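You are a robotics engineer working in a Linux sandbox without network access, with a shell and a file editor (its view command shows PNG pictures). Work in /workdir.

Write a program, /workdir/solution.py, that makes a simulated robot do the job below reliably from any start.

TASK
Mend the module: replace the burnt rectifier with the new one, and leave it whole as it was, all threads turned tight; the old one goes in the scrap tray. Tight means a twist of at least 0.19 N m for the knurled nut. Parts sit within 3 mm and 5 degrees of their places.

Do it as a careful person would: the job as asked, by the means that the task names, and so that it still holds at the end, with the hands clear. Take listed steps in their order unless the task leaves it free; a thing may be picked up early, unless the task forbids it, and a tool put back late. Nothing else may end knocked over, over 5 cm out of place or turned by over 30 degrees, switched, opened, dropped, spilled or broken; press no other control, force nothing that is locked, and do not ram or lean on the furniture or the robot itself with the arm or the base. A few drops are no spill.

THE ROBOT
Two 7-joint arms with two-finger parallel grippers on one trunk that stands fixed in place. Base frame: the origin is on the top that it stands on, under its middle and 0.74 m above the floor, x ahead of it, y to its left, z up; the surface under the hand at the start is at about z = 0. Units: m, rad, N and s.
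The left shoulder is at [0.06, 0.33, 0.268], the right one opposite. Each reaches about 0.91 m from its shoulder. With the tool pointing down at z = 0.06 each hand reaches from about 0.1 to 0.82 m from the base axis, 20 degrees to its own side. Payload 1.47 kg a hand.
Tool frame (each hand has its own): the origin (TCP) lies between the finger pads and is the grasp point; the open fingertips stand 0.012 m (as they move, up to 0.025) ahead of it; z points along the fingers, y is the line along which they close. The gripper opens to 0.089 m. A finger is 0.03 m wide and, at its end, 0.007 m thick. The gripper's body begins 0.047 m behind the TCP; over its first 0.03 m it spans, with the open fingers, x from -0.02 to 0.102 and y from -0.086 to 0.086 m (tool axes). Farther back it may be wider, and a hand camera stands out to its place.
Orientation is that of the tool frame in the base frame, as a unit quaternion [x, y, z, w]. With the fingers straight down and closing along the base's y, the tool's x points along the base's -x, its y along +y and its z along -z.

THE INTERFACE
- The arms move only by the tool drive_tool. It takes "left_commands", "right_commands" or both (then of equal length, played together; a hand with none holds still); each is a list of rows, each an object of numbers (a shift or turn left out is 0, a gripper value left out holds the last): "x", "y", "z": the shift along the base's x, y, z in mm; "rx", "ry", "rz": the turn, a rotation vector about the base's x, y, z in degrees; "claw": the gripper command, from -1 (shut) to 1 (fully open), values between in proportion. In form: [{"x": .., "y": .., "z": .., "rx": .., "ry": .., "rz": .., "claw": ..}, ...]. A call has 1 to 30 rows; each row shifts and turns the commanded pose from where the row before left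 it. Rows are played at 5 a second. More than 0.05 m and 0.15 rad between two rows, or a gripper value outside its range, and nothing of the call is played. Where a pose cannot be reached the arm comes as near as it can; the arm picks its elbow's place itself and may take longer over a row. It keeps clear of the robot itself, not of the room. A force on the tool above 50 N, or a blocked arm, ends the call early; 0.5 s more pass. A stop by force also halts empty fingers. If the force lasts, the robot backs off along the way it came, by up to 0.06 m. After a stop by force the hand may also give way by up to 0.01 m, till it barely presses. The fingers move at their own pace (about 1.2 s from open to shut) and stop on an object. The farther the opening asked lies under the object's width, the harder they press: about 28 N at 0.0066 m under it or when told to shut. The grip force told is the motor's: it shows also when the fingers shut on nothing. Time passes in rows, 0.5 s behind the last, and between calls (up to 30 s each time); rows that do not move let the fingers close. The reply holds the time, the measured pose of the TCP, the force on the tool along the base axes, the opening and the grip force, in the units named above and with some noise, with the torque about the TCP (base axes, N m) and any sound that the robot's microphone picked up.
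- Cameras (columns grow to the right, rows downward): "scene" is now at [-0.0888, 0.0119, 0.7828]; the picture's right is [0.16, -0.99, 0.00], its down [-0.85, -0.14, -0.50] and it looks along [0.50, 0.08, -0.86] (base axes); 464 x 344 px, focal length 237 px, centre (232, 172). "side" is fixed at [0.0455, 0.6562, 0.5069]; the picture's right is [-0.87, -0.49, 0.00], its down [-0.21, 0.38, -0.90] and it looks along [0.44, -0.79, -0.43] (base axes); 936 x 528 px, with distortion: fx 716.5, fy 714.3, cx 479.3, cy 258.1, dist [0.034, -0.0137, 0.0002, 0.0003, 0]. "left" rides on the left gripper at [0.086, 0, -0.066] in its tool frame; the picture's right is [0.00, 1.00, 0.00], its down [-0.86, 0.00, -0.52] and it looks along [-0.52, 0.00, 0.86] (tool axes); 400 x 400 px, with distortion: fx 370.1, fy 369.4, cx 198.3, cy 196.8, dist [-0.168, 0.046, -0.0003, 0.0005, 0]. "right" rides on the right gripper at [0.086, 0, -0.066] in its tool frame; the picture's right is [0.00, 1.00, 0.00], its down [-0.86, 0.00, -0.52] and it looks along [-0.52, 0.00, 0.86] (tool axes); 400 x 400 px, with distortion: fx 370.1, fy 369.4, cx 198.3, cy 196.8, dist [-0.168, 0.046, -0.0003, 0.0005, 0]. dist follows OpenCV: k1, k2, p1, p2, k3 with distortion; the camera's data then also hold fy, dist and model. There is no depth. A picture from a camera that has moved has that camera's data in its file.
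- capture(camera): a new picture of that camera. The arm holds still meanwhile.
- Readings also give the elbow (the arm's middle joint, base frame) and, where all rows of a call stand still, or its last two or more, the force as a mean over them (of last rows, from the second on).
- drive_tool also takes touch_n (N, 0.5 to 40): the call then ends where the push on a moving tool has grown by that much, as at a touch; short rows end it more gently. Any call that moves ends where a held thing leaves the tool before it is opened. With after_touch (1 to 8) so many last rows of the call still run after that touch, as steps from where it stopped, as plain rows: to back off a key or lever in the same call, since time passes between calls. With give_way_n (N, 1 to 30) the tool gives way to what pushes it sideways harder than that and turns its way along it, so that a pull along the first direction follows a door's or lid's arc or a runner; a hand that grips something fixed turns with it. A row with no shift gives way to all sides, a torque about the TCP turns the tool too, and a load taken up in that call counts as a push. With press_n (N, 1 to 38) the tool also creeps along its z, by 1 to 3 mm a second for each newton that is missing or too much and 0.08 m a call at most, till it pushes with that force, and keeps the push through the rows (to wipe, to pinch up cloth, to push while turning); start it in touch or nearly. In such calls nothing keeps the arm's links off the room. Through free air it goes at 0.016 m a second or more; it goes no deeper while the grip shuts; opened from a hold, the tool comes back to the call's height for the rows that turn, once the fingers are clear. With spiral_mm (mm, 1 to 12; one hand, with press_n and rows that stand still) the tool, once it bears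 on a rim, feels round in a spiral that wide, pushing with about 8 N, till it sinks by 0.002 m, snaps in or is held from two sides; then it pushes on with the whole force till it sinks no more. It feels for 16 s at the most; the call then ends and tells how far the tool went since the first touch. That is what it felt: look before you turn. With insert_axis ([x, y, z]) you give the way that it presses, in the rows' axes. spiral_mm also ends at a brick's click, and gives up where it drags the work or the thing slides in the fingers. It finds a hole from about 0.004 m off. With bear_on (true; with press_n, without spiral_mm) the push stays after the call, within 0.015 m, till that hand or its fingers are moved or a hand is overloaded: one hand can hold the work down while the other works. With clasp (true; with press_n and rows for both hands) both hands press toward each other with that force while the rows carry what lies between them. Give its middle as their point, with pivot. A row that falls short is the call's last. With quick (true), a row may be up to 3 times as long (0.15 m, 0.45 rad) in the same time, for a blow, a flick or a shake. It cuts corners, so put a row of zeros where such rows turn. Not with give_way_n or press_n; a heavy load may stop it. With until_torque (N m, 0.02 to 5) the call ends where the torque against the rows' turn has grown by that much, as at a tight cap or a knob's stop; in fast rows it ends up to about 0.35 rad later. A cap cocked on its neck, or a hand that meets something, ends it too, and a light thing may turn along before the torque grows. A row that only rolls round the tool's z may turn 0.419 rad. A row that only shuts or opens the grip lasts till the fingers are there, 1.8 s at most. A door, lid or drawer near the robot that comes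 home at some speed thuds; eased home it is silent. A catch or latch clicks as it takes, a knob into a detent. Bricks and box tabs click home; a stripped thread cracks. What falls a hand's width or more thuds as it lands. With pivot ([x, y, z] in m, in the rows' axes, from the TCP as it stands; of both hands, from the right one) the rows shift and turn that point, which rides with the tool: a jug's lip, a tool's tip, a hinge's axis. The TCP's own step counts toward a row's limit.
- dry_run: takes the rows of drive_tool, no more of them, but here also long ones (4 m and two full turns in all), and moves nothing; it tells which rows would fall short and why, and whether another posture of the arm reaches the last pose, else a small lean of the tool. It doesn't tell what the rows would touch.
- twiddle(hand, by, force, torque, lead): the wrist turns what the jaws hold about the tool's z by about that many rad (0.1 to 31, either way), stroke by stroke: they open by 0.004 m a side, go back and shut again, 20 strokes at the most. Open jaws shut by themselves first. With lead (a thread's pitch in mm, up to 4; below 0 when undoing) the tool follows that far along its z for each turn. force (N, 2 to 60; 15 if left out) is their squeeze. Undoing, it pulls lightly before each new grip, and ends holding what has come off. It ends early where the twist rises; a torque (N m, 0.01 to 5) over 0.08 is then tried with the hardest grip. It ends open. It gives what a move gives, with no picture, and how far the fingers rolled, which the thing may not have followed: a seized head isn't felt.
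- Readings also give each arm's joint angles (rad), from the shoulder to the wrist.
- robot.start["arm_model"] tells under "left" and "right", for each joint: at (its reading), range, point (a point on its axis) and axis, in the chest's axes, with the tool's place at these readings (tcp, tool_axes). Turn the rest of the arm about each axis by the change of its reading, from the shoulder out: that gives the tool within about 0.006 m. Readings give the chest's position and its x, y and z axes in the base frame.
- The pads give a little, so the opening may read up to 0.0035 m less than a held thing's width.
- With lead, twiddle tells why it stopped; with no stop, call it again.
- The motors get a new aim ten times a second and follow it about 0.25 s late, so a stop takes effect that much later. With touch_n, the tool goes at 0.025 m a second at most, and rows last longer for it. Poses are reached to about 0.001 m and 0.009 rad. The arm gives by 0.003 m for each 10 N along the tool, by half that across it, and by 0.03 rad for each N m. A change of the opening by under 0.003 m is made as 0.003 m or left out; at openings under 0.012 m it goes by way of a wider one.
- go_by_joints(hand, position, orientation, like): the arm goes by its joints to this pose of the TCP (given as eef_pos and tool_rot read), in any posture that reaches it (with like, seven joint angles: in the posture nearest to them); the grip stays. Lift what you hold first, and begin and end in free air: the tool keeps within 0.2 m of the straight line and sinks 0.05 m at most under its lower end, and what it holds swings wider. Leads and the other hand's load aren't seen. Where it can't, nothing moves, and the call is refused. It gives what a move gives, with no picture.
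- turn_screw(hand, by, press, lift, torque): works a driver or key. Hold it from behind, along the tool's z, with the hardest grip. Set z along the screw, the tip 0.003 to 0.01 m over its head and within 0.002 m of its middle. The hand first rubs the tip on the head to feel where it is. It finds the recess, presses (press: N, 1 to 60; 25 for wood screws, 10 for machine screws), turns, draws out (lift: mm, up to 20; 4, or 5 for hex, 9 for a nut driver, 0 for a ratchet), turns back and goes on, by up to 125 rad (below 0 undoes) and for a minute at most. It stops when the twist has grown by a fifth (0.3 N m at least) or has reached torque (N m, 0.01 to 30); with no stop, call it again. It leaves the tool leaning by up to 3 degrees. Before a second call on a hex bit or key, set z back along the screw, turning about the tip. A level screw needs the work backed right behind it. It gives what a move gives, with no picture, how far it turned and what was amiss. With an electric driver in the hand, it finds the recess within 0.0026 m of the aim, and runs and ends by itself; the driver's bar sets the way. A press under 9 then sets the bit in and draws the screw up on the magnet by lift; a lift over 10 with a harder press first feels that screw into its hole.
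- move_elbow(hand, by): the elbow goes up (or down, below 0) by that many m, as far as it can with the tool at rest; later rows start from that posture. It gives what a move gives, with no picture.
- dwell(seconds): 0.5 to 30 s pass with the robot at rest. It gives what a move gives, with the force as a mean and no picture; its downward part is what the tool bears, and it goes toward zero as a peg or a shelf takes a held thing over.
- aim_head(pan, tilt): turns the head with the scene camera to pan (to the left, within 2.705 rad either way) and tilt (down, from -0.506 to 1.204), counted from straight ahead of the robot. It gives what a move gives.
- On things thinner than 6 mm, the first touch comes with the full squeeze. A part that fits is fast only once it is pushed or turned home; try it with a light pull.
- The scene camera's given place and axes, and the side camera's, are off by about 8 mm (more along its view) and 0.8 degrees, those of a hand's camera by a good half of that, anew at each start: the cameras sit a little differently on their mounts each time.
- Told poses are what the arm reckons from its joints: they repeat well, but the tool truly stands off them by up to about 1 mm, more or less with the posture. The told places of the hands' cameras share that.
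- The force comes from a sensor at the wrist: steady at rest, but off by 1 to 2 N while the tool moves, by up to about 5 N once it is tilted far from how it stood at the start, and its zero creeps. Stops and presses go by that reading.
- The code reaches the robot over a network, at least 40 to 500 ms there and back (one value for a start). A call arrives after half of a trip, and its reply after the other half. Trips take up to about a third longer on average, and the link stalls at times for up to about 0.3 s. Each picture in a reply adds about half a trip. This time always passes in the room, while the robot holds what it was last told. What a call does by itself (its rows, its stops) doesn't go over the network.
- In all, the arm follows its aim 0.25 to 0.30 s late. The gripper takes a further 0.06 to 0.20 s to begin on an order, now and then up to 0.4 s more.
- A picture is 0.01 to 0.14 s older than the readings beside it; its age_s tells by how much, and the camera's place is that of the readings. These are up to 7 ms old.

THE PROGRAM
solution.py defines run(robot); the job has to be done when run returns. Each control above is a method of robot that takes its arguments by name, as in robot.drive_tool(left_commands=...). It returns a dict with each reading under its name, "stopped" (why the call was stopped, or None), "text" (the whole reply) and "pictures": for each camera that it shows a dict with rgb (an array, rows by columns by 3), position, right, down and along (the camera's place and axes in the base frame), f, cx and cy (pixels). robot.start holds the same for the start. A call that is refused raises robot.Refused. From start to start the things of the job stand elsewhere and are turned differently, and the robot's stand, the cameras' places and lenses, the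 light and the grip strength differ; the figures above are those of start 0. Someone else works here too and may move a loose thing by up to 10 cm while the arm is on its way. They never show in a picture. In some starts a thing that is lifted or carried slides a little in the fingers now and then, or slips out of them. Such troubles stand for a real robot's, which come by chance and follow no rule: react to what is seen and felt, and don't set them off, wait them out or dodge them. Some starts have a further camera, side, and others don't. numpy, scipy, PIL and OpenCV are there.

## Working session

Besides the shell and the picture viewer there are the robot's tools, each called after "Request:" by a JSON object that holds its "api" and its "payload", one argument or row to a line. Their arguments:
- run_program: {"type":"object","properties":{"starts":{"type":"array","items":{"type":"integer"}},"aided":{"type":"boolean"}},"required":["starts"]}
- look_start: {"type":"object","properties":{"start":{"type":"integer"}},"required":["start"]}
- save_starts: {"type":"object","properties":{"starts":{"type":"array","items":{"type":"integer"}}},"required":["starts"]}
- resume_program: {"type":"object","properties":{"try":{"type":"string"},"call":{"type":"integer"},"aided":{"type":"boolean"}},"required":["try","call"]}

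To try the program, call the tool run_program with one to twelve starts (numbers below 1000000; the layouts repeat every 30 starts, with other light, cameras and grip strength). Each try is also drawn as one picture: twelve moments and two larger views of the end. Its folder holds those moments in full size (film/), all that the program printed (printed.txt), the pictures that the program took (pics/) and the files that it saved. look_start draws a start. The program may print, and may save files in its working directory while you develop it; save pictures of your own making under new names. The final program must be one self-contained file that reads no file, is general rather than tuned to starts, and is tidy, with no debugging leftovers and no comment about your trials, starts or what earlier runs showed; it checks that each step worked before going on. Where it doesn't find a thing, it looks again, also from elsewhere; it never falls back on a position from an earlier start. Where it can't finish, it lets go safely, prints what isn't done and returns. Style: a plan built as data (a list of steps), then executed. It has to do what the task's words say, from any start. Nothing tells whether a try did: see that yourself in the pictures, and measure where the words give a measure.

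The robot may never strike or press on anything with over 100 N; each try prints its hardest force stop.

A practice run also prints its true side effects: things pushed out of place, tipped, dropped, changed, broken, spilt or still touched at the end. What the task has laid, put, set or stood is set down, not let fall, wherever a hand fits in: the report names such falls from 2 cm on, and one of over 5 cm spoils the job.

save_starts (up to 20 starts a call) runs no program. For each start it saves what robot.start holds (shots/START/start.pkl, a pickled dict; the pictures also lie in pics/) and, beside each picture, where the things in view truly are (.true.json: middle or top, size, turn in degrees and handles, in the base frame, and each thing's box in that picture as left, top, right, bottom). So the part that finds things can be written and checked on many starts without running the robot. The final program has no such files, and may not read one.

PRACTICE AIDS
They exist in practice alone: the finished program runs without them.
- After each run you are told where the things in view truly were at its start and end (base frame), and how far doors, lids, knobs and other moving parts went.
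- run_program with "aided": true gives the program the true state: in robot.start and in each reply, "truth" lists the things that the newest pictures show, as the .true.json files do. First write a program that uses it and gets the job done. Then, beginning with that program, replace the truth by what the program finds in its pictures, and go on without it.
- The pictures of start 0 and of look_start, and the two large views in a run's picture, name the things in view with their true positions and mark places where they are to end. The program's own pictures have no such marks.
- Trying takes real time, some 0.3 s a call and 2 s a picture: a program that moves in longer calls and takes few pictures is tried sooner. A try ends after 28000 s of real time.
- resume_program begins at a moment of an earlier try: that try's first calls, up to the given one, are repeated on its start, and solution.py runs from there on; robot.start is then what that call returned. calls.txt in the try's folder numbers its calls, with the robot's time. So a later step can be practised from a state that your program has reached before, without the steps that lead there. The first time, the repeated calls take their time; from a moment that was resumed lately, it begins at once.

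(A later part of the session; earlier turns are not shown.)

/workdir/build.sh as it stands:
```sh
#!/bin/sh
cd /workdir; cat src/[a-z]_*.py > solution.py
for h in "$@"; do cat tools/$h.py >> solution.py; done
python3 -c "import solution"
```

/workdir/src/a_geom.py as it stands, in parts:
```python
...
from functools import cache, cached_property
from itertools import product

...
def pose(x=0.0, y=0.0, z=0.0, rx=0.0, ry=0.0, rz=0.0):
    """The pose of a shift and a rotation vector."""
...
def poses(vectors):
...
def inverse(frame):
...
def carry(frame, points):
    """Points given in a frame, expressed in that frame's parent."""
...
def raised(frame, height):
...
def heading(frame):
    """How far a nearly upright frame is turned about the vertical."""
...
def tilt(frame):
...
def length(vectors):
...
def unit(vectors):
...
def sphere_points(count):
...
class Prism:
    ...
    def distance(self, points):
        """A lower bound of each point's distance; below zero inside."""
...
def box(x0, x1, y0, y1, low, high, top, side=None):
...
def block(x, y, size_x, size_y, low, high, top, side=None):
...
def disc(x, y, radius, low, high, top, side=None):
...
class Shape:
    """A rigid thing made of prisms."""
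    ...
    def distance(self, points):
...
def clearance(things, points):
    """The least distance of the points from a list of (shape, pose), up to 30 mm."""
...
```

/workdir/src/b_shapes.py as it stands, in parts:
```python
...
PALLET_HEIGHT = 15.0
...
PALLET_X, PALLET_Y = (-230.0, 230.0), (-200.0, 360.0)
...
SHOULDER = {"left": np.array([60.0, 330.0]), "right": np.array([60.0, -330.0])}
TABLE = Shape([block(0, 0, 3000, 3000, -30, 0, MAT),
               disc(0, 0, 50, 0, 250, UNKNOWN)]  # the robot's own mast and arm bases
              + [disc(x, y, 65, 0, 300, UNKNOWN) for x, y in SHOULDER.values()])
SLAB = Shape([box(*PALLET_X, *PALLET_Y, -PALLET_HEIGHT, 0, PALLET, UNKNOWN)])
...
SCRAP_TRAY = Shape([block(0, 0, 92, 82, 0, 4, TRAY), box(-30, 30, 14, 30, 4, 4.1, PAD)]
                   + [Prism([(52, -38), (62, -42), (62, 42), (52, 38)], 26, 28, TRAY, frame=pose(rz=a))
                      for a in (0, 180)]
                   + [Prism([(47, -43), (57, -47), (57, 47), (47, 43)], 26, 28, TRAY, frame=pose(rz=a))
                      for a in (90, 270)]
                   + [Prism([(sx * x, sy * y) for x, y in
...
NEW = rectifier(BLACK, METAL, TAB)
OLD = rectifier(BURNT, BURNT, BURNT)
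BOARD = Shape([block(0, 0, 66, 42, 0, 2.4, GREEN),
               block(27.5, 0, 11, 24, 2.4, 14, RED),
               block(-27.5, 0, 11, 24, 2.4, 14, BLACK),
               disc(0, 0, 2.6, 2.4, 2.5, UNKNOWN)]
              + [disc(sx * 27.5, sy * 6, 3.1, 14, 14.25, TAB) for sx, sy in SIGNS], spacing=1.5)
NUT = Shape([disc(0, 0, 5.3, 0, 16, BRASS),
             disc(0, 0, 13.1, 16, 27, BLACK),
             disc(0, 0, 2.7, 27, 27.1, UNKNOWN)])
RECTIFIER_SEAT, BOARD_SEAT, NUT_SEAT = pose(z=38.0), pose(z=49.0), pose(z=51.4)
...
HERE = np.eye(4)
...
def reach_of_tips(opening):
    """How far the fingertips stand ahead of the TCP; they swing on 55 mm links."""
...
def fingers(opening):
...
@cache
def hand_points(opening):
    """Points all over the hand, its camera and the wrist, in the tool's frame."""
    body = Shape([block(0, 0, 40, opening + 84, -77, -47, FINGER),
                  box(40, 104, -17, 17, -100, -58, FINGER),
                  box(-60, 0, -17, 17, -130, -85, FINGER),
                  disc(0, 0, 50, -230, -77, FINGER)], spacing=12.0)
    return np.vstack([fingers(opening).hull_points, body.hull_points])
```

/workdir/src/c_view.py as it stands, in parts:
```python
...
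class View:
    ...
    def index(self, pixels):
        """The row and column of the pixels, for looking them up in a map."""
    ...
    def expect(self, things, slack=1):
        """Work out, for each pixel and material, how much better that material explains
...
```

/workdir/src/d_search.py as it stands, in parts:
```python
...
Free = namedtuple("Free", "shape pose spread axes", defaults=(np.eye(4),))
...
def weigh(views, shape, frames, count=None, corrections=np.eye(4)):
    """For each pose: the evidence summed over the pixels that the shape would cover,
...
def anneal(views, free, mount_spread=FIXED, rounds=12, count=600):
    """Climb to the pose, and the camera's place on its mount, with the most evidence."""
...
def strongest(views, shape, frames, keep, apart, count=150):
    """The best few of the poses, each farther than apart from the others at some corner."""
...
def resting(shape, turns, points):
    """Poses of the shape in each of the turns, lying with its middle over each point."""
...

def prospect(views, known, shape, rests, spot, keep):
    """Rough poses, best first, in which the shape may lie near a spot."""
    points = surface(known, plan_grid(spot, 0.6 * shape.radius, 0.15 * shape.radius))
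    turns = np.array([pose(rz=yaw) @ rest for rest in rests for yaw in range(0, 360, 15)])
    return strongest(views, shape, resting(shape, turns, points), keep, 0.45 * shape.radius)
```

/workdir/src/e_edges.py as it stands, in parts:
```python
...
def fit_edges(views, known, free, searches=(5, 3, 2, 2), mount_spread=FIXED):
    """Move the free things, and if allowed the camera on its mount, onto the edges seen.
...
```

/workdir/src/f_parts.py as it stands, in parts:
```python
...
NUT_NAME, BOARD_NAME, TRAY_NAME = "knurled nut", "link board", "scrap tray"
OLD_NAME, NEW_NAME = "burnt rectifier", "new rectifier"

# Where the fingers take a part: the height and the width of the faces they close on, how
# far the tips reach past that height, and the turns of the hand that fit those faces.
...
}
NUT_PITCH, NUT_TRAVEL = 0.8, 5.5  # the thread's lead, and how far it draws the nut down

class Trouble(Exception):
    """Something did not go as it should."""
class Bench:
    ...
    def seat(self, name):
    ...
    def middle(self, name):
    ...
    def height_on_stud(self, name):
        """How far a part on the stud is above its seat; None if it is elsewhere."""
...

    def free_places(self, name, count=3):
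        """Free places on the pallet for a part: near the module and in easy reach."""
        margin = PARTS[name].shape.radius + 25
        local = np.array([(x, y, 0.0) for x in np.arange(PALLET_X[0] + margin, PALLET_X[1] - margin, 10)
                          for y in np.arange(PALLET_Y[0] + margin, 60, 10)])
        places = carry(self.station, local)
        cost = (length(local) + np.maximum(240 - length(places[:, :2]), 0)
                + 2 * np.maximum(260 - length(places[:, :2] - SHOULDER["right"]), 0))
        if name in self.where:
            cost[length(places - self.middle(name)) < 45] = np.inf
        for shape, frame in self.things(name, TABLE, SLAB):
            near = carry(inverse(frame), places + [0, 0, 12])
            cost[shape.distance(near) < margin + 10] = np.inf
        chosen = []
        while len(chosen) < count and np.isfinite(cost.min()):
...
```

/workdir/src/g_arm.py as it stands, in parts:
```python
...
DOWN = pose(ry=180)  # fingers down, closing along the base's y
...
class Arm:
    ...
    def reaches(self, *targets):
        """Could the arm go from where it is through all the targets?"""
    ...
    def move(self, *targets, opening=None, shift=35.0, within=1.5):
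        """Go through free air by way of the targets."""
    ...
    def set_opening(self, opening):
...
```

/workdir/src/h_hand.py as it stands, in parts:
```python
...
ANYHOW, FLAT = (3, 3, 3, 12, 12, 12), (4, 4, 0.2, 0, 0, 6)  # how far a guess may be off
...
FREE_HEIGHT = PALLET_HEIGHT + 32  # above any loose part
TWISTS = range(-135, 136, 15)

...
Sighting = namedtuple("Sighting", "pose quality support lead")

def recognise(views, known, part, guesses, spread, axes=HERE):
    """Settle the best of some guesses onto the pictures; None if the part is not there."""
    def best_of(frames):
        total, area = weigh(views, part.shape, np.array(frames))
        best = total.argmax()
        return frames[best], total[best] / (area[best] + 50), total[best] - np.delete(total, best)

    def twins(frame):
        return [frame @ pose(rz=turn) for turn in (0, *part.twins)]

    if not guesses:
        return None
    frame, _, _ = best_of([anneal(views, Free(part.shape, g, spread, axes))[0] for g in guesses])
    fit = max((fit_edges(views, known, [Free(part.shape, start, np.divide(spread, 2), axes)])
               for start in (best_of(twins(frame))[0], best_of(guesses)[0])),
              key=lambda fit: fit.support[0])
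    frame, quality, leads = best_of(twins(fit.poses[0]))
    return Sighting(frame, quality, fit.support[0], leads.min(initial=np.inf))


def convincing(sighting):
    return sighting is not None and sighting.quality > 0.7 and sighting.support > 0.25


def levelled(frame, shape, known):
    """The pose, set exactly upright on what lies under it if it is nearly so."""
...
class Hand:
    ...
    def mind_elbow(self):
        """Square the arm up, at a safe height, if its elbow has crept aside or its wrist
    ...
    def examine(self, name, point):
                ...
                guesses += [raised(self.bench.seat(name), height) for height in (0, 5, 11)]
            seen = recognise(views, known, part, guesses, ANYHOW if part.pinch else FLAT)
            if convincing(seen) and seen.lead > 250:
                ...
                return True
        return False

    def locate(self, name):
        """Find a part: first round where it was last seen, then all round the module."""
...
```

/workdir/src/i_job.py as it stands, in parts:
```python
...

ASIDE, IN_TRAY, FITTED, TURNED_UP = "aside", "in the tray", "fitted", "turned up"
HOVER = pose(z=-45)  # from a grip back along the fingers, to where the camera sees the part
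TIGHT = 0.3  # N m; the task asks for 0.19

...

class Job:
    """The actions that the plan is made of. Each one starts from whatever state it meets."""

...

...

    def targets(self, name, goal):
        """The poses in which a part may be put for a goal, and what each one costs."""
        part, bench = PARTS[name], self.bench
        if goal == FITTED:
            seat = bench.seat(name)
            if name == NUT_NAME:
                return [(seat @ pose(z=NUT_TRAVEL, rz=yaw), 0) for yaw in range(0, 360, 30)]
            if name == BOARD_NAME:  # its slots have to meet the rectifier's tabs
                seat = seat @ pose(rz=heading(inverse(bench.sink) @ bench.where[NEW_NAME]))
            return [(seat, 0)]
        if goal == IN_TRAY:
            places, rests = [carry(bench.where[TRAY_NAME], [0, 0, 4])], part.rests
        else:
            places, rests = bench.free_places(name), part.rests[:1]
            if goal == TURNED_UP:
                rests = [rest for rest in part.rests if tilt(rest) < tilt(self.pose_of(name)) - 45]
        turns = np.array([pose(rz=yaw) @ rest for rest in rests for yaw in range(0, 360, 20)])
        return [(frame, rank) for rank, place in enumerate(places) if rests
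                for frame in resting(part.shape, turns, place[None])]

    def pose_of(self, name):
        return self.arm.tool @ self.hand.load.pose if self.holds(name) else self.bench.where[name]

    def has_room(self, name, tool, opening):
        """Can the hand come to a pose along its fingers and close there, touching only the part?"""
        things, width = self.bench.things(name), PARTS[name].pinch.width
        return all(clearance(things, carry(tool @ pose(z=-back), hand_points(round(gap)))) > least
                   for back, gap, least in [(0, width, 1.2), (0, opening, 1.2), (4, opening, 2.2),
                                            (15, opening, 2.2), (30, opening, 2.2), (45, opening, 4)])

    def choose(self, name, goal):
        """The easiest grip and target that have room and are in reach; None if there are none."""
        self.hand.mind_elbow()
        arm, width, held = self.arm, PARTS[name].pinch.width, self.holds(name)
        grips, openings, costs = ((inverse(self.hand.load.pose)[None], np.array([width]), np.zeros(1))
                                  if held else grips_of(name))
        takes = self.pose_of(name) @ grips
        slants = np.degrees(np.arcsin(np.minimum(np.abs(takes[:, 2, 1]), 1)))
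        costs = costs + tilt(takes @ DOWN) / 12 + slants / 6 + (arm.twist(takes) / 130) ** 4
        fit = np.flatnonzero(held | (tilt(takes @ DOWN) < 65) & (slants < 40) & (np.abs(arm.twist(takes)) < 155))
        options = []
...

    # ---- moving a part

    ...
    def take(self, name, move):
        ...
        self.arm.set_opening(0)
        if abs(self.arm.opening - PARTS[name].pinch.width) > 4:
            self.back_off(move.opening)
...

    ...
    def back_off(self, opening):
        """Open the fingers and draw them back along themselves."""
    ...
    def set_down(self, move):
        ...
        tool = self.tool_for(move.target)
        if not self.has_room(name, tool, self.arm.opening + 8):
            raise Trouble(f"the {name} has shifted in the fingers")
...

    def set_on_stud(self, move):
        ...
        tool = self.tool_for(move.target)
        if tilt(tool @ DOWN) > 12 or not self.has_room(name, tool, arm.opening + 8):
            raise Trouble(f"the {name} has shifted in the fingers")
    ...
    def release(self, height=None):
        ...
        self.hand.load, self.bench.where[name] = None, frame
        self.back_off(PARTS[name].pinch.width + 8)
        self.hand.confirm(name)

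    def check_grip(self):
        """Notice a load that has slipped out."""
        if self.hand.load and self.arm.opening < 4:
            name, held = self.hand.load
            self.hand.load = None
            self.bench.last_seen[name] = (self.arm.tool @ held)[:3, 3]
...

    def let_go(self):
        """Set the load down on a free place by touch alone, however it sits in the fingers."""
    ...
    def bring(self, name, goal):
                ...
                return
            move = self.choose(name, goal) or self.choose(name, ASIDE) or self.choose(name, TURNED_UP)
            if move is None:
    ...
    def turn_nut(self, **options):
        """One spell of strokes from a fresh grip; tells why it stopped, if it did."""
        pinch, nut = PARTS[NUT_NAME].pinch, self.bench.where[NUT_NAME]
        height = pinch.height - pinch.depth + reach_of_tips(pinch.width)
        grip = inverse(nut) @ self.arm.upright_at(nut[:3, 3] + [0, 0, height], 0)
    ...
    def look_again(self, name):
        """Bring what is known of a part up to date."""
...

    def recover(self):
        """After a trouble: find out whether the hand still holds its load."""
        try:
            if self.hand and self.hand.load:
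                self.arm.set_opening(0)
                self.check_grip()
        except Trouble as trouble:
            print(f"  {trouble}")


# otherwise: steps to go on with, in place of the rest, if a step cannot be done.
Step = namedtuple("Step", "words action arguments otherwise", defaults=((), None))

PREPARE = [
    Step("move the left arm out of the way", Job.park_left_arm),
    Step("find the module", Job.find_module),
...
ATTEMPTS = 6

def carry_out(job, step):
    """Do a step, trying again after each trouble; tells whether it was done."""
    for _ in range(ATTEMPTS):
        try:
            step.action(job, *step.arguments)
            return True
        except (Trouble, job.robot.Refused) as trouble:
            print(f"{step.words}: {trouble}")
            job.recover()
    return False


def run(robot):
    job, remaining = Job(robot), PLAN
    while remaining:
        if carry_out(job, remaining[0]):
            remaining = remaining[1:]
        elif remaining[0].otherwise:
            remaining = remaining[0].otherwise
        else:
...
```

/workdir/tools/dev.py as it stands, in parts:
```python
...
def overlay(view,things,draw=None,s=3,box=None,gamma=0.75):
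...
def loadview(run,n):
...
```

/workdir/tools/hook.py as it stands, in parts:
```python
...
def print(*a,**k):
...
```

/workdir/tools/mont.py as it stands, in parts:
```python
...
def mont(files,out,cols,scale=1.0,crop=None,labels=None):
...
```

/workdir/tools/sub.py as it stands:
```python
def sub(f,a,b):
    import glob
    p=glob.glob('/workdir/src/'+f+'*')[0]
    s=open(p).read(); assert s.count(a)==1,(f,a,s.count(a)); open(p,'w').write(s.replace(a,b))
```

Request:
{"api": "run_program", "payload": {
  "starts": [2,9,17,18],
  "aided": true
}}

```text
start 2: the program ran to its end; ended at 631 s after 272 calls; force stops 0; side effects: none; picture: runs/016_start2/film.png
truly, at the start (base frame, m): new rectifier middle [0.435, -0.025, 0.026], turned 164.0 degrees; link board middle [0.363, -0.02, 0.071], turned -90.0 degrees; knurled nut middle [0.363, -0.02, 0.08], turned -90.0 degrees; burnt rectifier middle [0.363, -0.02, 0.063], turned -90.0 degrees; scrap tray top [0.403, 0.145, 0.019], turned -90.0 degrees; heat sink middle [0.363, -0.02, 0.047], turned -90.0 degrees; scrap tray middle [0.403, 0.145, 0.029], turned -90.0 degrees; leaflet middle [0.614, -0.02, 0.148], turned -90.0 degrees; rework pallet middle [0.443, -0.02, 0.016], turned -90.0 degrees
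truly, at the end (base frame, m): new rectifier middle [0.363, -0.019, 0.064], turned -90.0 degrees; link board middle [0.359, -0.111, 0.031], turned -89.0 degrees; knurled nut middle [0.253, -0.022, 0.029], turned -65.0 degrees; burnt rectifier middle [0.405, 0.149, 0.03], turned -88.0 degrees; scrap tray top [0.403, 0.145, 0.019], turned -90.0 degrees; heat sink middle [0.363, -0.019, 0.047], turned -90.0 degrees; rework pallet middle [0.443, -0.02, 0.016], turned -90.0 degrees; leaflet middle [0.614, -0.02, 0.148], turned -90.0 degrees; blue plug middle [0.332, 0.685, 0.007], turned -90.0 degrees; scrap tray middle [0.403, 0.145, 0.029], turned -90.0 degrees
set the nut aside: the arm stopped: the held thing left the tool (practice)
  the knurled nut slipped out of the fingers
put the burnt rectifier in the scrap tray: the arm stopped: the held thing left the tool (practice)
  the burnt rectifier slipped out of the fingers
fit the link board: the arm stopped: the held thing left the tool (practice)
  the link board slipped out of the fingers
fit the link board: no grip on the link board has room
fit the link board: no grip on the link board has room
fit the link board: no grip on the link board has room
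fit the link board: no grip on the link board has room
fit the link board: no grip on the link board has room
set the link board aside: no grip on the link board has room
set the link board aside: no grip on the link board has room
set the link board aside: no grip on the link board has room
set the link board aside: no grip on the link board has room
set the link board aside: no grip on the link board has room
set the link board aside: no grip on the link board has room
Not done: set the link board aside; look at the new rectifier again; fit the new rectifier, red corner to red dot; fit the link board; set the nut on the stud; tighten the nut; check that the link board sits square; check that the burnt rectifier is in the tray

start 9: the program ran to its end; ended at 674 s after 333 calls; force stops 0; side effects: none; picture: runs/016_start9/film.png
truly, at the start (base frame, m): new rectifier middle [0.18, -0.152, 0.026], turned -33.0 degrees; link board middle [0.263, 0.03, 0.071], turned -90.0 degrees; knurled nut middle [0.263, 0.03, 0.08], turned -90.0 degrees; burnt rectifier middle [0.263, 0.03, 0.063], turned -90.0 degrees; scrap tray top [0.303, 0.195, 0.019], turned -90.0 degrees; scrap tray middle [0.303, 0.195, 0.029], turned -90.0 degrees; leaflet middle [0.514, 0.03, 0.148], turned -90.0 degrees; heat sink middle [0.263, 0.03, 0.047], turned -90.0 degrees; rework pallet middle [0.343, 0.03, 0.016], turned -90.0 degrees
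truly, at the end (base frame, m): new rectifier middle [0.227, -0.084, 0.029], turned -165.0 degrees; link board middle [0.193, 0.14, 0.022], turned -69.0 degrees; knurled nut middle [0.255, -0.108, 0.025], turned -27.0 degrees; burnt rectifier middle [0.303, 0.194, 0.03], turned -79.0 degrees; scrap tray top [0.303, 0.195, 0.019], turned -90.0 degrees; heat sink middle [0.263, 0.03, 0.047], turned -90.0 degrees; leaflet middle [0.514, 0.03, 0.148], turned -90.0 degrees; rework pallet middle [0.343, 0.03, 0.016], turned -90.0 degrees; scrap tray middle [0.303, 0.195, 0.029], turned -90.0 degrees; blue plug middle [0.232, 0.735, 0.007], turned -90.0 degrees
set the nut aside: the arm stopped: the held thing left the tool (practice)
  the knurled nut slipped out of the fingers
set the nut aside: the arm stopped: the held thing left the tool (practice)
  the knurled nut slipped out of the fingers
set the link board aside: the arm stopped: the held thing left the tool (practice)
  the link board slipped out of the fingers
put the burnt rectifier in the scrap tray: the arm stopped: the held thing left the tool (practice)
  the burnt rectifier slipped out of the fingers
fit the new rectifier, red corner to red dot: the arm stopped: the held thing left the tool (practice)
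  the new rectifier slipped out of the fingers
fit the new rectifier, red corner to red dot: no grip on the new rectifier has room
fit the new rectifier, red corner to red dot: no grip on the new rectifier has room
fit the new rectifier, red corner to red dot: no grip on the new rectifier has room
fit the new rectifier, red corner to red dot: no grip on the new rectifier has room
fit the new rectifier, red corner to red dot: no grip on the new rectifier has room
fit the new rectifier, red corner to red dot: no grip on the new rectifier has room
fit the new rectifier, red corner to red dot: no grip on the new rectifier has room
fit the new rectifier, red corner to red dot: no grip on the new rectifier has room
fit the new rectifier, red corner to red dot: no grip on the new rectifier has room
fit the new rectifier, red corner to red dot: no grip on the new rectifier has room
fit the new rectifier, red corner to red dot: no grip on the new rectifier has room
Not done: fit the new rectifier, red corner to red dot; fit the link board; set the nut on the stud; tighten the nut; check that the link board sits square; check that the burnt rectifier is in the tray

start 17: the program ran to its end; ended at 863 s after 363 calls; force stops 0; side effects: none; picture: runs/016_start17/film.png
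truly, at the start (base frame, m): new rectifier middle [0.2, -0.017, 0.026], turned 91.0 degrees; link board middle [0.263, 0.03, 0.071], turned -90.0 degrees; knurled nut middle [0.263, 0.03, 0.08], turned -90.0 degrees; burnt rectifier middle [0.263, 0.03, 0.063], turned -90.0 degrees; scrap tray top [0.303, 0.195, 0.019], turned -90.0 degrees; leaflet middle [0.514, 0.03, 0.148], turned -90.0 degrees; heat sink middle [0.263, 0.03, 0.047], turned -90.0 degrees; scrap tray middle [0.303, 0.195, 0.029], turned -90.0 degrees; rework pallet middle [0.343, 0.03, 0.016], turned -90.0 degrees
truly, at the end (base frame, m): new rectifier middle [0.263, 0.03, 0.063], turned -89.0 degrees; link board middle [0.263, 0.03, 0.071], turned -89.0 degrees; knurled nut middle [0.263, 0.03, 0.08], turned 159.0 degrees; burnt rectifier middle [0.33, 0.217, 0.033], turned -64.0 degrees; scrap tray top [0.304, 0.197, 0.019], turned -90.0 degrees; heat sink middle [0.263, 0.03, 0.047], turned -89.0 degrees; leaflet middle [0.514, 0.03, 0.148], turned -90.0 degrees; rework pallet middle [0.343, 0.03, 0.016], turned -90.0 degrees; scrap tray middle [0.304, 0.197, 0.029], turned -90.0 degrees; blue plug middle [0.232, 0.735, 0.007], turned -90.0 degrees
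set the nut aside: the arm stopped: the held thing left the tool (practice)
  the knurled nut slipped out of the fingers
put the burnt rectifier in the scrap tray: the arm stopped: the held thing left the tool (practice)
  the burnt rectifier slipped out of the fingers
set the nut on the stud: the arm stopped: the held thing left the tool (practice)
  the knurled nut slipped out of the fingers
The module is mended.

start 18: the program ran to its end; ended at 593 s after 312 calls; force stops 0; side effects: none; picture: runs/016_start18/film.png
truly, at the start (base frame, m): new rectifier middle [0.27, -0.249, 0.026], turned 60.0 degrees; link board middle [0.263, -0.02, 0.071], turned -90.0 degrees; knurled nut middle [0.263, -0.02, 0.08], turned -90.0 degrees; burnt rectifier middle [0.263, -0.02, 0.063], turned -90.0 degrees; scrap tray top [0.303, 0.145, 0.019], turned -90.0 degrees; leaflet middle [0.514, -0.02, 0.148], turned -90.0 degrees; scrap tray middle [0.303, 0.145, 0.029], turned -90.0 degrees; heat sink middle [0.263, -0.02, 0.047], turned -90.0 degrees; rework pallet middle [0.343, -0.02, 0.016], turned -90.0 degrees
truly, at the end (base frame, m): new rectifier middle [0.277, -0.095, 0.029], turned 169.0 degrees; link board middle [0.183, 0.107, 0.022], turned -68.0 degrees; knurled nut middle [0.274, -0.123, 0.027], turned -10.0 degrees; burnt rectifier middle [0.276, 0.155, 0.03], turned 91.0 degrees; scrap tray top [0.302, 0.145, 0.019], turned -90.0 degrees; heat sink middle [0.263, -0.02, 0.047], turned -90.0 degrees; leaflet middle [0.514, -0.02, 0.148], turned -90.0 degrees; rework pallet middle [0.343, -0.02, 0.016], turned -90.0 degrees; blue plug middle [0.232, 0.685, 0.007], turned -90.0 degrees; scrap tray middle [0.302, 0.145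, 0.029], turned -90.0 degrees; test meter middle [0.462, 0.72, 0.07], turned -90.0 degrees
set the link board aside: the arm stopped: the held thing left the tool (practice)
  the link board slipped out of the fingers
put the burnt rectifier in the scrap tray: the arm stopped: the held thing left the tool (practice)
  the burnt rectifier slipped out of the fingers
fit the new rectifier, red corner to red dot: the arm stopped: the held thing left the tool (practice)
  the new rectifier slipped out of the fingers
fit the new rectifier, red corner to red dot: no grip on the new rectifier has room
fit the new rectifier, red corner to red dot: no grip on the new rectifier has room
fit the new rectifier, red corner to red dot: no grip on the new rectifier has room
fit the new rectifier, red corner to red dot: no grip on the new rectifier has room
fit the new rectifier, red corner to red dot: no grip on the new rectifier has room
fit the new rectifier, red corner to red dot: no grip on the new rectifier has room
fit the new rectifier, red corner to red dot: no grip on the new rectifier has room
fit the new rectifier, red corner to red dot: no grip on the new rectifier has room
fit the new rectifier, red corner to red dot: no grip on the new rectifier has room
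fit the new rectifier, red corner to red dot: no grip on the new rectifier has room
fit the new rectifier, red corner to red dot: no grip on the new rectifier has room
Not done: fit the new rectifier, red corner to red dot; fit the link board; set the nut on the stud; tighten the nut; check that the link board sits square; check that the burnt rectifier is in the tray
```

```bash
cd /workdir; for s in 2 9 17 18; do echo "#### $s"; grep -A4 DROP runs/016_start$s/log.txt | grep -v '^!!\|dry\|^--\|square' | cut -c1-170; done
```

```text
#### 2
 DROP knurled nut [256. -23. 116.]
   rec knurled nut [17, 18] (251.9 -21.2 14.1 y-84.7 t1.1) q1.13 s0.72 linf err [-1.1  0.5 -1.4] yaw -20 tilt 0 
 DROP burnt rectifier [403. 146. 105.]
   rec burnt rectifier [24, 25] (404.1 148.4 18.6 y-87.9 t0.8) q2.29 s0.66 linf err [-0.9 -0.5 -0.9] yaw 0 tilt 0 
== fit the new rectifier, red corner to red dot call 133 cpu 24
 DROP link board [363. -43. 113.]
   rec link board [31, 32] (358.7 -109.0 24.5 y-89.0 t15.5) q2.48 s0.72 l10725 err [-0.3  0.1  0.3] yaw 0 tilt 16 
 choose link board fitted None
#### 9
 DROP knurled nut [267. -82. 129.]
   rec knurled nut [17, 18] (265.7 -54.6 15.2 y-38.6 t0.7) q2.31 s0.80 linf err [ 0.6 -0.7 -0.3] yaw 18 tilt 0 
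 DROP knurled nut [248. -95.  93.]
   rec knurled nut [21, 22] (251.4 -94.5 15.0 y87.1 t0.2) q2.11 s0.79 linf err [ 0.4 -0.6 -0.5] yaw 138 tilt 0 
== set the link board aside call 111 cpu 22
 DROP link board [159. 196. 120.]
   rec link board [25, 26] (194.0 139.7 15.2 y-69.5 t0.2) q2.59 s0.81 l10347 err [ 1.  -0.3  0.2] yaw -1 tilt 0 
== put the burnt rectifier in the scrap tray call 135 cpu 25
 DROP burnt rectifier [303. 193. 104.]
   rec burnt rectifier [29, 30] (292.9 107.2 33.4 y92.8 t130.1) q2.36 s0.38 linf err [ 1.3 -7.9 -6.3] yaw 180 tilt 50 
 choose burnt rectifier in the tray grip (7.4 -0.0 -14.9 y180.0 t160.0) open 43 target (303.6 194.0 40.1 y0.0 t180.0)
 DROP new rectifier [254.  10. 116.]
   rec new rectifier [37, 38] (235.9 -90.8 30.0 y-38.2 t90.2) q2.27 s0.73 l3286 err [ 0.6 -0.3  0.9] yaw 127 tilt 90 
#### 17
 DROP knurled nut [267. -94. 129.]
   rec knurled nut [16, 17] (265.7 -87.6 14.6 y-120.7 t0.6) q1.71 s0.71 linf err [ 0.7 -0.7 -0.9] yaw -44 tilt 0 
 DROP burnt rectifier [298. 171. 106.]
   rec burnt rectifier [23, 24] (321.4 211.8 33.4 y-64.2 t89.6) q2.44 s0.69 linf err [ 0.9 -0.6  0.5] yaw -0 tilt 90 
== fit the new rectifier, red corner to red dot call 126 cpu 27
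 DROP knurled nut [264.  30. 135.]
#### 18
 DROP link board [160. 147.  72.]
   rec link board [19, 20] (184.0 107.3 15.3 y-68.8 t0.2) q2.52 s0.82 l8189 err [1.  0.3 0.3] yaw -1 tilt 0 
== put the burnt rectifier in the scrap tray call 107 cpu 20
 DROP burnt rectifier [304. 146. 117.]
   rec burnt rectifier [23, 24] (277.6 155.9 19.2 y90.5 t0.3) q2.44 s0.75 linf err [ 1.5  0.9 -0.3] yaw -1 tilt 0 
== fit the new rectifier, red corner to red dot call 132 cpu 25
 DROP new rectifier [ 266. -112.  110.]
   rec new rectifier [27, 28] (276.2 -104.5 29.8 y168.8 t90.0) q2.33 s0.56 l1220 err [1.3 0.8 0.8] yaw -0 tilt 90 
 choose new rectifier fitted None
```

```bash
cd /workdir && python3 - <<'E'
exec(open('/workdir/tools/dev.py').read())
ims=[]
for run,ns in (('016_start2',(31,32)),('016_start9',(37,38)),('016_start18',(27,28)),('016_start9',(29,30))):
    for n in ns:
        w=loadview('runs/'+run,n); ims.append(overlay(w,[],[],s=1.1))
mont(ims,'view/a.png',4,1)
E
```

```text
(no output)
```

View /workdir/view/a.png

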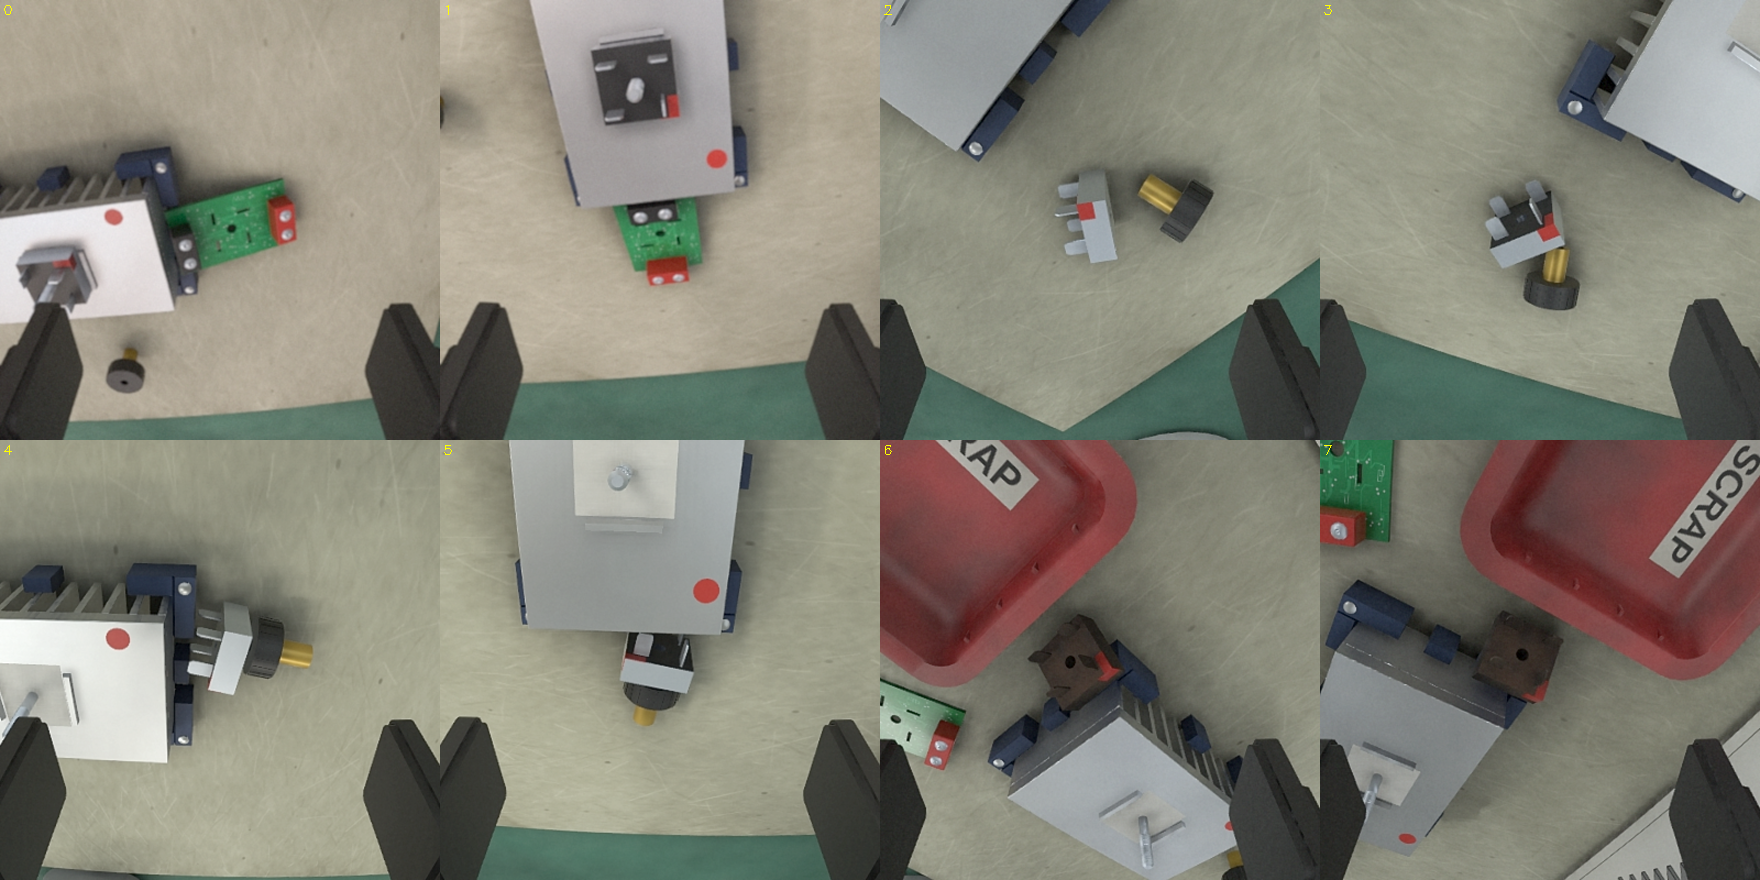

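```bash
cd /workdir && python3 - <<'E'
exec(open('/workdir/tools/sub.py').read())
def cut(f,a,b,new):
    import glob
    p=glob.glob('/workdir/src/'+f+'*')[0]; s=open(p).read(); i=s.index(a); j=s.index(b,i); open(p,'w').write(s[:i]+new+s[j:])
open('tools/sub.py','a').write('''
def cut(f,a,b,new):
    import glob
    p=glob.glob('/workdir/src/'+f+'*')[0]; s=open(p).read(); i=s.index(a); j=s.index(b,i); open(p,'w').write(s[:i]+new+s[j:])
''')
cut('f_','# Where the fingers take','NUT_PITCH','''# Where the fingers can take a part: the point between the two faces, the width across them,
# how far the tips reach past that point, how far the fingers may stand aside, and the turns
# of the hand that fit those faces.
Pinch = namedtuple("Pinch", "point width depth leeway yaws")
# rests: the ways a part can lie on a flat top, the most upright first. twins: turns about its
# axis after which it looks nearly the same. pinches: the best first. seat: its place on the sink.
Part = namedtuple("Part", "shape rests twins pinches seat")

BLOCK_RESTS = [HERE, pose(rx=90), pose(rx=-90), pose(ry=90), pose(ry=-90), pose(rx=180)]
BLOCK_PINCHES = [Pinch((0, 0, 5.5), 28.6, 3.0, 18, range(0, 360, 90))]
HEAD_PINCH = Pinch((0, 0, 21.5), 26.2, 3.0, 12, range(0, 360, 15))
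BOARD_PINCHES = [Pinch((0, 0, 8), 66.0, 4.5, 18, (90, 270))] + [
    Pinch((x, 0, 8), width, 3.0, 12, yaws)
    for x in (-27.5, 27.5) for width, yaws in ((24.0, (0, 180)), (11.0, (90, 270)))]
PARTS = {
    NUT_NAME: Part(NUT, [HERE, pose(rx=64), pose(rx=90), pose(rx=180)], (), [HEAD_PINCH], NUT_SEAT),
    BOARD_NAME: Part(BOARD, [HERE, pose(rx=180)], (180,), BOARD_PINCHES, BOARD_SEAT),
    OLD_NAME: Part(OLD, BLOCK_RESTS, (), BLOCK_PINCHES, RECTIFIER_SEAT),
    NEW_NAME: Part(NEW, BLOCK_RESTS, (90, 180, 270), BLOCK_PINCHES, RECTIFIER_SEAT),
    TRAY_NAME: Part(SCRAP_TRAY, [HERE], (90, 180, 270), [], None),
}
''')
s=open('src/f_parts.py').read(); s=s[:s.index('    def loose(') if '    def loose(' in s else s.index('    def free_places')]+'''    def loose(self):
        """The names of the parts that lie about, off the stud."""
        return [name for name in self.where
                if PARTS[name].pinches and self.height_on_stud(name) is None]

    def free_places(self, name, count=3):
        """Free places on the pallet for a part: near the module, in easy reach, and so that
        no part has to be carried over another."""
        margin = PARTS[name].shape.radius + 25
        local = np.array([(x, y, 0.0)
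                          for x in np.arange(PALLET_X[0] + margin, PALLET_X[1] - margin, 10)
                          for y in np.arange(PALLET_Y[0] + margin, 60, 10)])
        places = carry(self.station, local)
        cost = length(local)
        for post, room in ((0.0, 220), (SHOULDER["left"], 220), (SHOULDER["right"], 260)):
            cost += 1.5 * np.maximum(room - length(places[:, :2] - post), 0)
        for other in self.loose():
            if other == name:
                cost[length(places - self.middle(name)) < 45] = np.inf
            else:
                toward = unit(carry(inverse(self.station), self.middle(other)))
                cost += 300 * np.maximum(unit(local) @ toward - 0.7, 0)
        for shape, frame in self.things(name, TABLE, SLAB):
            cost[shape.distance(carry(inverse(frame), places + [0, 0, 12])) < margin + 10] = np.inf
        chosen = []
        while len(chosen) < count and np.isfinite(cost.min()):
            chosen.append(places[cost.argmin()])
            cost[length(places - chosen[-1]) < 60] = np.inf
        return np.array(chosen)


'''
open('src/f_parts.py','w').write(s)

cut('i_','ASIDE, IN_TRAY, FITTED, TURNED_UP','class Job','''ASIDE, IN_TRAY, FITTED = "aside", "in the tray", "fitted"
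HOVER = pose(z=-45)  # from a grip back along the fingers, to where the camera sees the part
TIGHT = 0.3  # N m; the task asks for 0.19

# The tool's poses in a part's frame, with the part's widths there and the openings to come with.
Grips = namedtuple("Grips", "poses widths openings costs")
# One of those grips, and the pose in which it is to put the part.
Move = namedtuple("Move", "grip width opening goal target")


@cache
def grips_of(name):
    """All ways to take a part."""
    rows = []
    for rank, pinch in enumerate(PARTS[name].pinches):
        for yaw, lean, aside, depth, gap in product(
                pinch.yaws, range(-180, 180, 10), range(-pinch.leeway, pinch.leeway + 1, 6),
                (1.0, 0.4), (7.0, 3.5)):
            tips = depth * pinch.depth - reach_of_tips(pinch.width)
            cost = 10 * (rank > 0) + (aside / 5) ** 2 + 4 * (1 - depth) + (7 - gap) / 2
            rows.append([*pinch.point, 0, 0, yaw, 0, 0, 0, 0, lean, 0, aside, 0, tips, 0, 0, 0,
                         pinch.width, pinch.width + 2 * gap, cost])
    rows = np.array(rows)
    frames = poses(rows[:, :6]) @ DOWN @ poses(rows[:, 6:12]) @ poses(rows[:, 12:18])
    return Grips(frames, *rows[:, 18:].T)


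def lowest(tools, width):
    """For each pose of the tool, the height of the hand's lowest corner."""
    return (tools[:, 2, :3] @ hand_shape(round(width)).corners.T).min(axis=1) + tools[:, 2, 3]


''')
cut('i_','    def targets(self','    # ---- moving a part','''    def targets(self, name, goal):
        """Groups of poses in which a part may be put, each with its goal and its costs: first
        for the goal itself, then for a stop on the pallet, as upright as can be."""
        part, bench = PARTS[name], self.bench

        def lying(rest, places):
            turns = np.array([pose(rz=yaw) @ rest for yaw in range(0, 360, 20)])
            return [(frame, rank) for rank, place in enumerate(places)
                    for frame in resting(part.shape, turns, place[None])]

        if goal == FITTED and name == NUT_NAME:
            yield goal, [(bench.seat(name) @ pose(z=NUT_TRAVEL, rz=yaw), 0)
                         for yaw in range(0, 360, 30)]
        elif goal == FITTED:
            below = bench.where[NEW_NAME] if name == BOARD_NAME else bench.sink
            yield goal, [(pose(*bench.seat(name)[:3, 3], rz=heading(below)), 0)]
        elif goal == IN_TRAY:
            for rest in part.rests:
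                yield goal, lying(rest, carry(bench.where[TRAY_NAME], [[0, 0, 4]]))
        for rest in part.rests:
            yield ASIDE, lying(rest, bench.free_places(name))

    def has_room(self, name, tool, width, opening):
        """Can the hand come along its fingers to a pose and close there, touching only the part?"""
        things = self.bench.things(name)
        return all(clearance(things, carry(tool @ pose(z=-back), hand_points(round(gap)))) > least
                   for back, gap, least in [(0, width, 1.2), (0, opening, 1.2), (4, opening, 2.2),
                                            (15, opening, 2.2), (30, opening, 2.2), (45, opening, 4)])

    def strain(self, tools):
        """How awkward poses of the tool are; infinite where they will not do at all."""
        lean, twist = tilt(tools @ DOWN), np.abs(self.arm.twist(tools))
        slant = np.degrees(np.arcsin(np.minimum(np.abs(tools[:, 2, 1]), 1)))
        return np.where((lean < 68) & (slant < 50) & (twist < 155),
                        lean / 12 + slant / 6 + (twist / 130) ** 4, np.inf)

    def choose(self, name, goal):
        """The easiest grip and target that have room and are in reach; None if there are none."""
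        self.hand.mind_elbow()
        arm, load = self.arm, self.hand.load
        if load:
            grips = Grips(inverse(load.pose)[None], *np.array([[arm.opening], [arm.opening], [0]]))
            takes, costs = arm.tool[None], grips.costs
        else:
            grips = grips_of(name)
            takes = self.bench.where[name] @ grips.poses
            costs = grips.costs + self.strain(takes)
        usable = np.flatnonzero(np.isfinite(costs))

        @cache
        def can_take(g):
            if load:
                return True
            width, opening = grips.widths[g], grips.openings[g]
            own = carry(grips.poses[g], fingers(round(opening)).hull_points)
            return (PARTS[name].shape.distance(own).min() > 1.2
                    and self.has_room(name, takes[g], width, opening)
                    and arm.reaches(takes[g] @ HOVER, takes[g]))

        for stage, targets in self.targets(name, goal):
            options = []
            for target, cost in targets:
                puts = target @ grips.poses[usable]
                total = (costs[usable] + cost + self.strain(puts) + 10 * np.abs(puts[:, 2, 1])
                         + np.abs(arm.twist(puts) - arm.twist(takes[usable])) / 120)
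                good = np.isfinite(total) & (lowest(puts, 30) > PALLET_HEIGHT + 1)
                if stage == FITTED:
                    good &= ((tilt(puts @ DOWN) < (12 if load else 3))
                             & (length(puts[:, :2, 3] - target[:2, 3]) < 9))
                options += [(t, g, target) for t, g in zip(total[good], usable[good])]
            options.sort(key=lambda option: option[0])
            for _, g, target in islice((o for o in options if can_take(o[1])), 400):
                put, width = target @ grips.poses[g], grips.widths[g]
                if self.has_room(name, put, width, width + 8) and arm.reaches(put @ HOVER, put):
                    return Move(grips.poses[g], width, grips.openings[g], stage, target)
        return None

''')
sub('a_','from itertools import product','from itertools import islice, product')
cut('b_','@cache\ndef hand_points','    return np.vstack([fingers','''@cache
def hand_shape(opening):
    """The hand with its camera and the wrist."""
    return Shape(fingers(opening).prisms + [block(0, 0, 40, opening + 84, -77, -47, FINGER),
                                            box(40, 104, -17, 17, -100, -58, FINGER),
                                            box(-60, 0, -17, 17, -130, -85, FINGER),
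                                            disc(0, 0, 50, -230, -77, FINGER)], spacing=12.0)


@cache
def hand_points(opening):
''')
sub('b_','body.hull_points','hand_shape(opening).hull_points')
sub('i_','abs(self.arm.opening - PARTS[name].pinch.width) > 4','abs(self.arm.opening - move.width) > 4')
sub('i_','not self.has_room(name, tool, self.arm.opening + 8)','not self.has_room(name, tool, move.width, move.width + 8)')
sub('i_','not self.has_room(name, tool, arm.opening + 8)','not self.has_room(name, tool, move.width, move.width + 8)')
sub('i_','self.back_off(PARTS[name].pinch.width + 8)','self.back_off(self.arm.opening + 9)')
sub('i_','self.choose(name, goal) or self.choose(name, ASIDE) or self.choose(name, TURNED_UP)','self.choose(name, goal)')
cut('i_','    def check_grip','    def let_go','''    def check_grip(self):
        if self.arm.opening < EMPTY:
            raise Trouble("the fingers are empty")

''')
sub('i_','TIGHT = 0.3','EMPTY = 4.0  # under this opening the fingers hold nothing\nTIGHT = 0.3')
cut('i_','    def recover','# otherwise:','''    def recover(self):
        """After a trouble: if the load has slipped out, see where it and its neighbours lie."""
        if not (self.hand and self.hand.load):
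            return
        self.arm.set_opening(0)
        if self.arm.opening < EMPTY:
            name, held = self.hand.load
            print(f"The {name} slipped out of the fingers.")
            self.hand.load, self.bench.last_seen[name] = None, (self.arm.tool @ held)[:3, 3]
            self.arm.move(raised(self.arm.tool, 50))
            for other in self.bench.loose():
                self.look_again(other)


''')
cut('i_','def carry_out','def run','''def carry_out(job, step):
    """Do a step, trying again after each trouble; tells whether it was done."""
    for _ in range(ATTEMPTS):
        if attempt(job, step):
            return True
        attempt(job, RECOVER)
    return False


def attempt(job, step):
    try:
        step.action(job, *step.arguments)
        return True
    except (Trouble, job.robot.Refused) as trouble:
        print(f"Trying to {step.words}: {trouble}.")
        return False


''')
sub('i_','LEAVE = ','RECOVER = Step("recover", Job.recover)\nLEAVE = ')
sub('i_','''        pinch, nut = PARTS[NUT_NAME].pinch, self.bench.where[NUT_NAME]
        height = pinch.height -''','''        pinch, nut = HEAD_PINCH, self.bench.where[NUT_NAME]
        height = pinch.point[2] -''')
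sub('h_','ANYHOW if part.pinch else FLAT','ANYHOW if part.pinches else FLAT')
cut('h_','def recognise','def convincing','''def recognise(views, known, part, guesses, spread, axes=HERE):
    """Settle the best of some guesses onto the pictures; None if there are none."""
    def ranked(frames):
        total, area = weigh(views, part.shape, np.array(frames))
        return [(frames[i], total[i], area[i]) for i in np.argsort(-total)]

    def twins(frame):
        return ranked([frame @ pose(rz=turn) for turn in (0, *part.twins)])

    if not guesses:
        return None
    climbed = ranked([anneal(views, Free(part.shape, g, spread, axes))[0] for g in guesses])
    starts = [twins(frame)[0][0] for frame, _, _ in climbed[:3]] + [ranked(guesses)[0][0]]
    sightings = []
    for start in starts:
        fit = fit_edges(views, known, [Free(part.shape, start, np.divide(spread, 2), axes)])
        (frame, total, area), *others = twins(fit.poses[0])
        lead = total - others[0][1] if others else np.inf
        sightings.append((fit.support[0] + total / max(climbed[0][1], 100),
                          Sighting(frame, total / (area + 50), fit.support[0], lead)))
    return max(sightings, key=lambda pair: pair[0])[1]


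''')
sub('d_','def prospect(','''def tumbled(views, shape, frame, keep):
    """Rough poses, best first, with the shape turned any way near where a pose has it."""
    ups = sphere_points(100)
    leans = unit(np.cross([0, 0, 1], ups)) * np.degrees(np.arccos(ups[:, 2:]))
    turns = np.array([pose(0, 0, 0, *lean) @ pose(rz=yaw) @ pose(*-shape.centre)
                      for lean in leans for yaw in range(0, 360, 20)])
    shifts = carry(frame, shape.centre) + np.array(list(product((-5, 0, 5), repeat=3)))
    frames = np.concatenate([pose(*shift) @ turns for shift in shifts])
    return strongest(views, shape, frames, keep, 0.45 * shape.radius)


def prospect(''')
cut('h_','''            seen = recognise(views, known, part, guesses, ANYHOW''','        return False','''            seen = recognise(views, known, part, guesses, ANYHOW if part.pinches else FLAT)
            if part.pinches and seen and seen.quality > 0 and seen.support < SURE:
                guesses = [seen.pose] + tumbled(views, part.shape, seen.pose, 10)
                seen = recognise(views, known, part, guesses, ANYHOW)
            if convincing(seen) and seen.lead > 250:
                self.bench.where[name] = levelled(seen.pose, part.shape, known)
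                if seen.support > SURE:
                    break
''')
sub('h_','''                    break
        return False
''','''                    break
        return name in self.bench.where
''')
sub('h_','TWISTS = range','SURE = 0.55  # with this share of its outline found, a part needs no further look\nTWISTS = range')
E
./build.sh hook x_drop; rm -f log.txt; cat > tools/t11.py <<'E'
# redo an examine offline: run name view numbers...
exec(open('/workdir/tools/dev.py').read())
run='runs/'+sys.argv[1]; r=pickle.load(open(sorted(glob.glob(run+'/rec%03d_*.pkl'%int(sys.argv[2])))[0],'rb'))
part=PARTS[r['name']]; known=[(globals()[s],p) for s,p in r['known']]; V=[loadview(run,n) for n in r['views']]
for v in V: v.expect(known)
t=r['truth']
def show(s): print(np.round(carry(s.pose,[0,0,t['size'][2]*500])-1000*np.array(t['centre']),1),'tilt %.0f/%d'%(tilt(s.pose),t['tilt']),np.round(s[1:],2),'%.1fs'%(time.time()-t0))
t0=time.time(); s=recognise(V,known,part,r['guesses'],r['spread']); show(s)
s=recognise(V,known,part,[s.pose]+tumbled(V,part.shape,s.pose,10),ANYHOW); show(s)
mont([overlay(w,known+w.hand+[(part.shape,s.pose)],[(part.shape,s.pose)],s=2) for w in V],'view/a.png',3,1)
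E
python3 tools/t11.py 016_start9 30; python3 tools/t11.py 016_start18 28; python3 tools/t11.py 016_start9 38
```

```text
[ 1.3 -7.9 -6.3] tilt 130/50 [2.36 0.38  inf] 2.8s
[ 1.2 -7.9 -6.4] tilt 130/50 [2.34 0.51  inf] 7.3s
[1.3 0.8 0.8] tilt 90/90 [2.33000e+00 5.60000e-01 1.21104e+03] 2.9s
[1.2 0.8 0.7] tilt 90/90 [2.32000e+00 5.70000e-01 1.18563e+03] 7.4s
[ 0.6 -0.3  0.8] tilt 90/90 [2.28000e+00 7.30000e-01 3.29198e+03] 2.9s
[ 0.6 -0.3  0.9] tilt 90/90 [2.27000e+00 7.40000e-01 3.27698e+03] 7.3s
```

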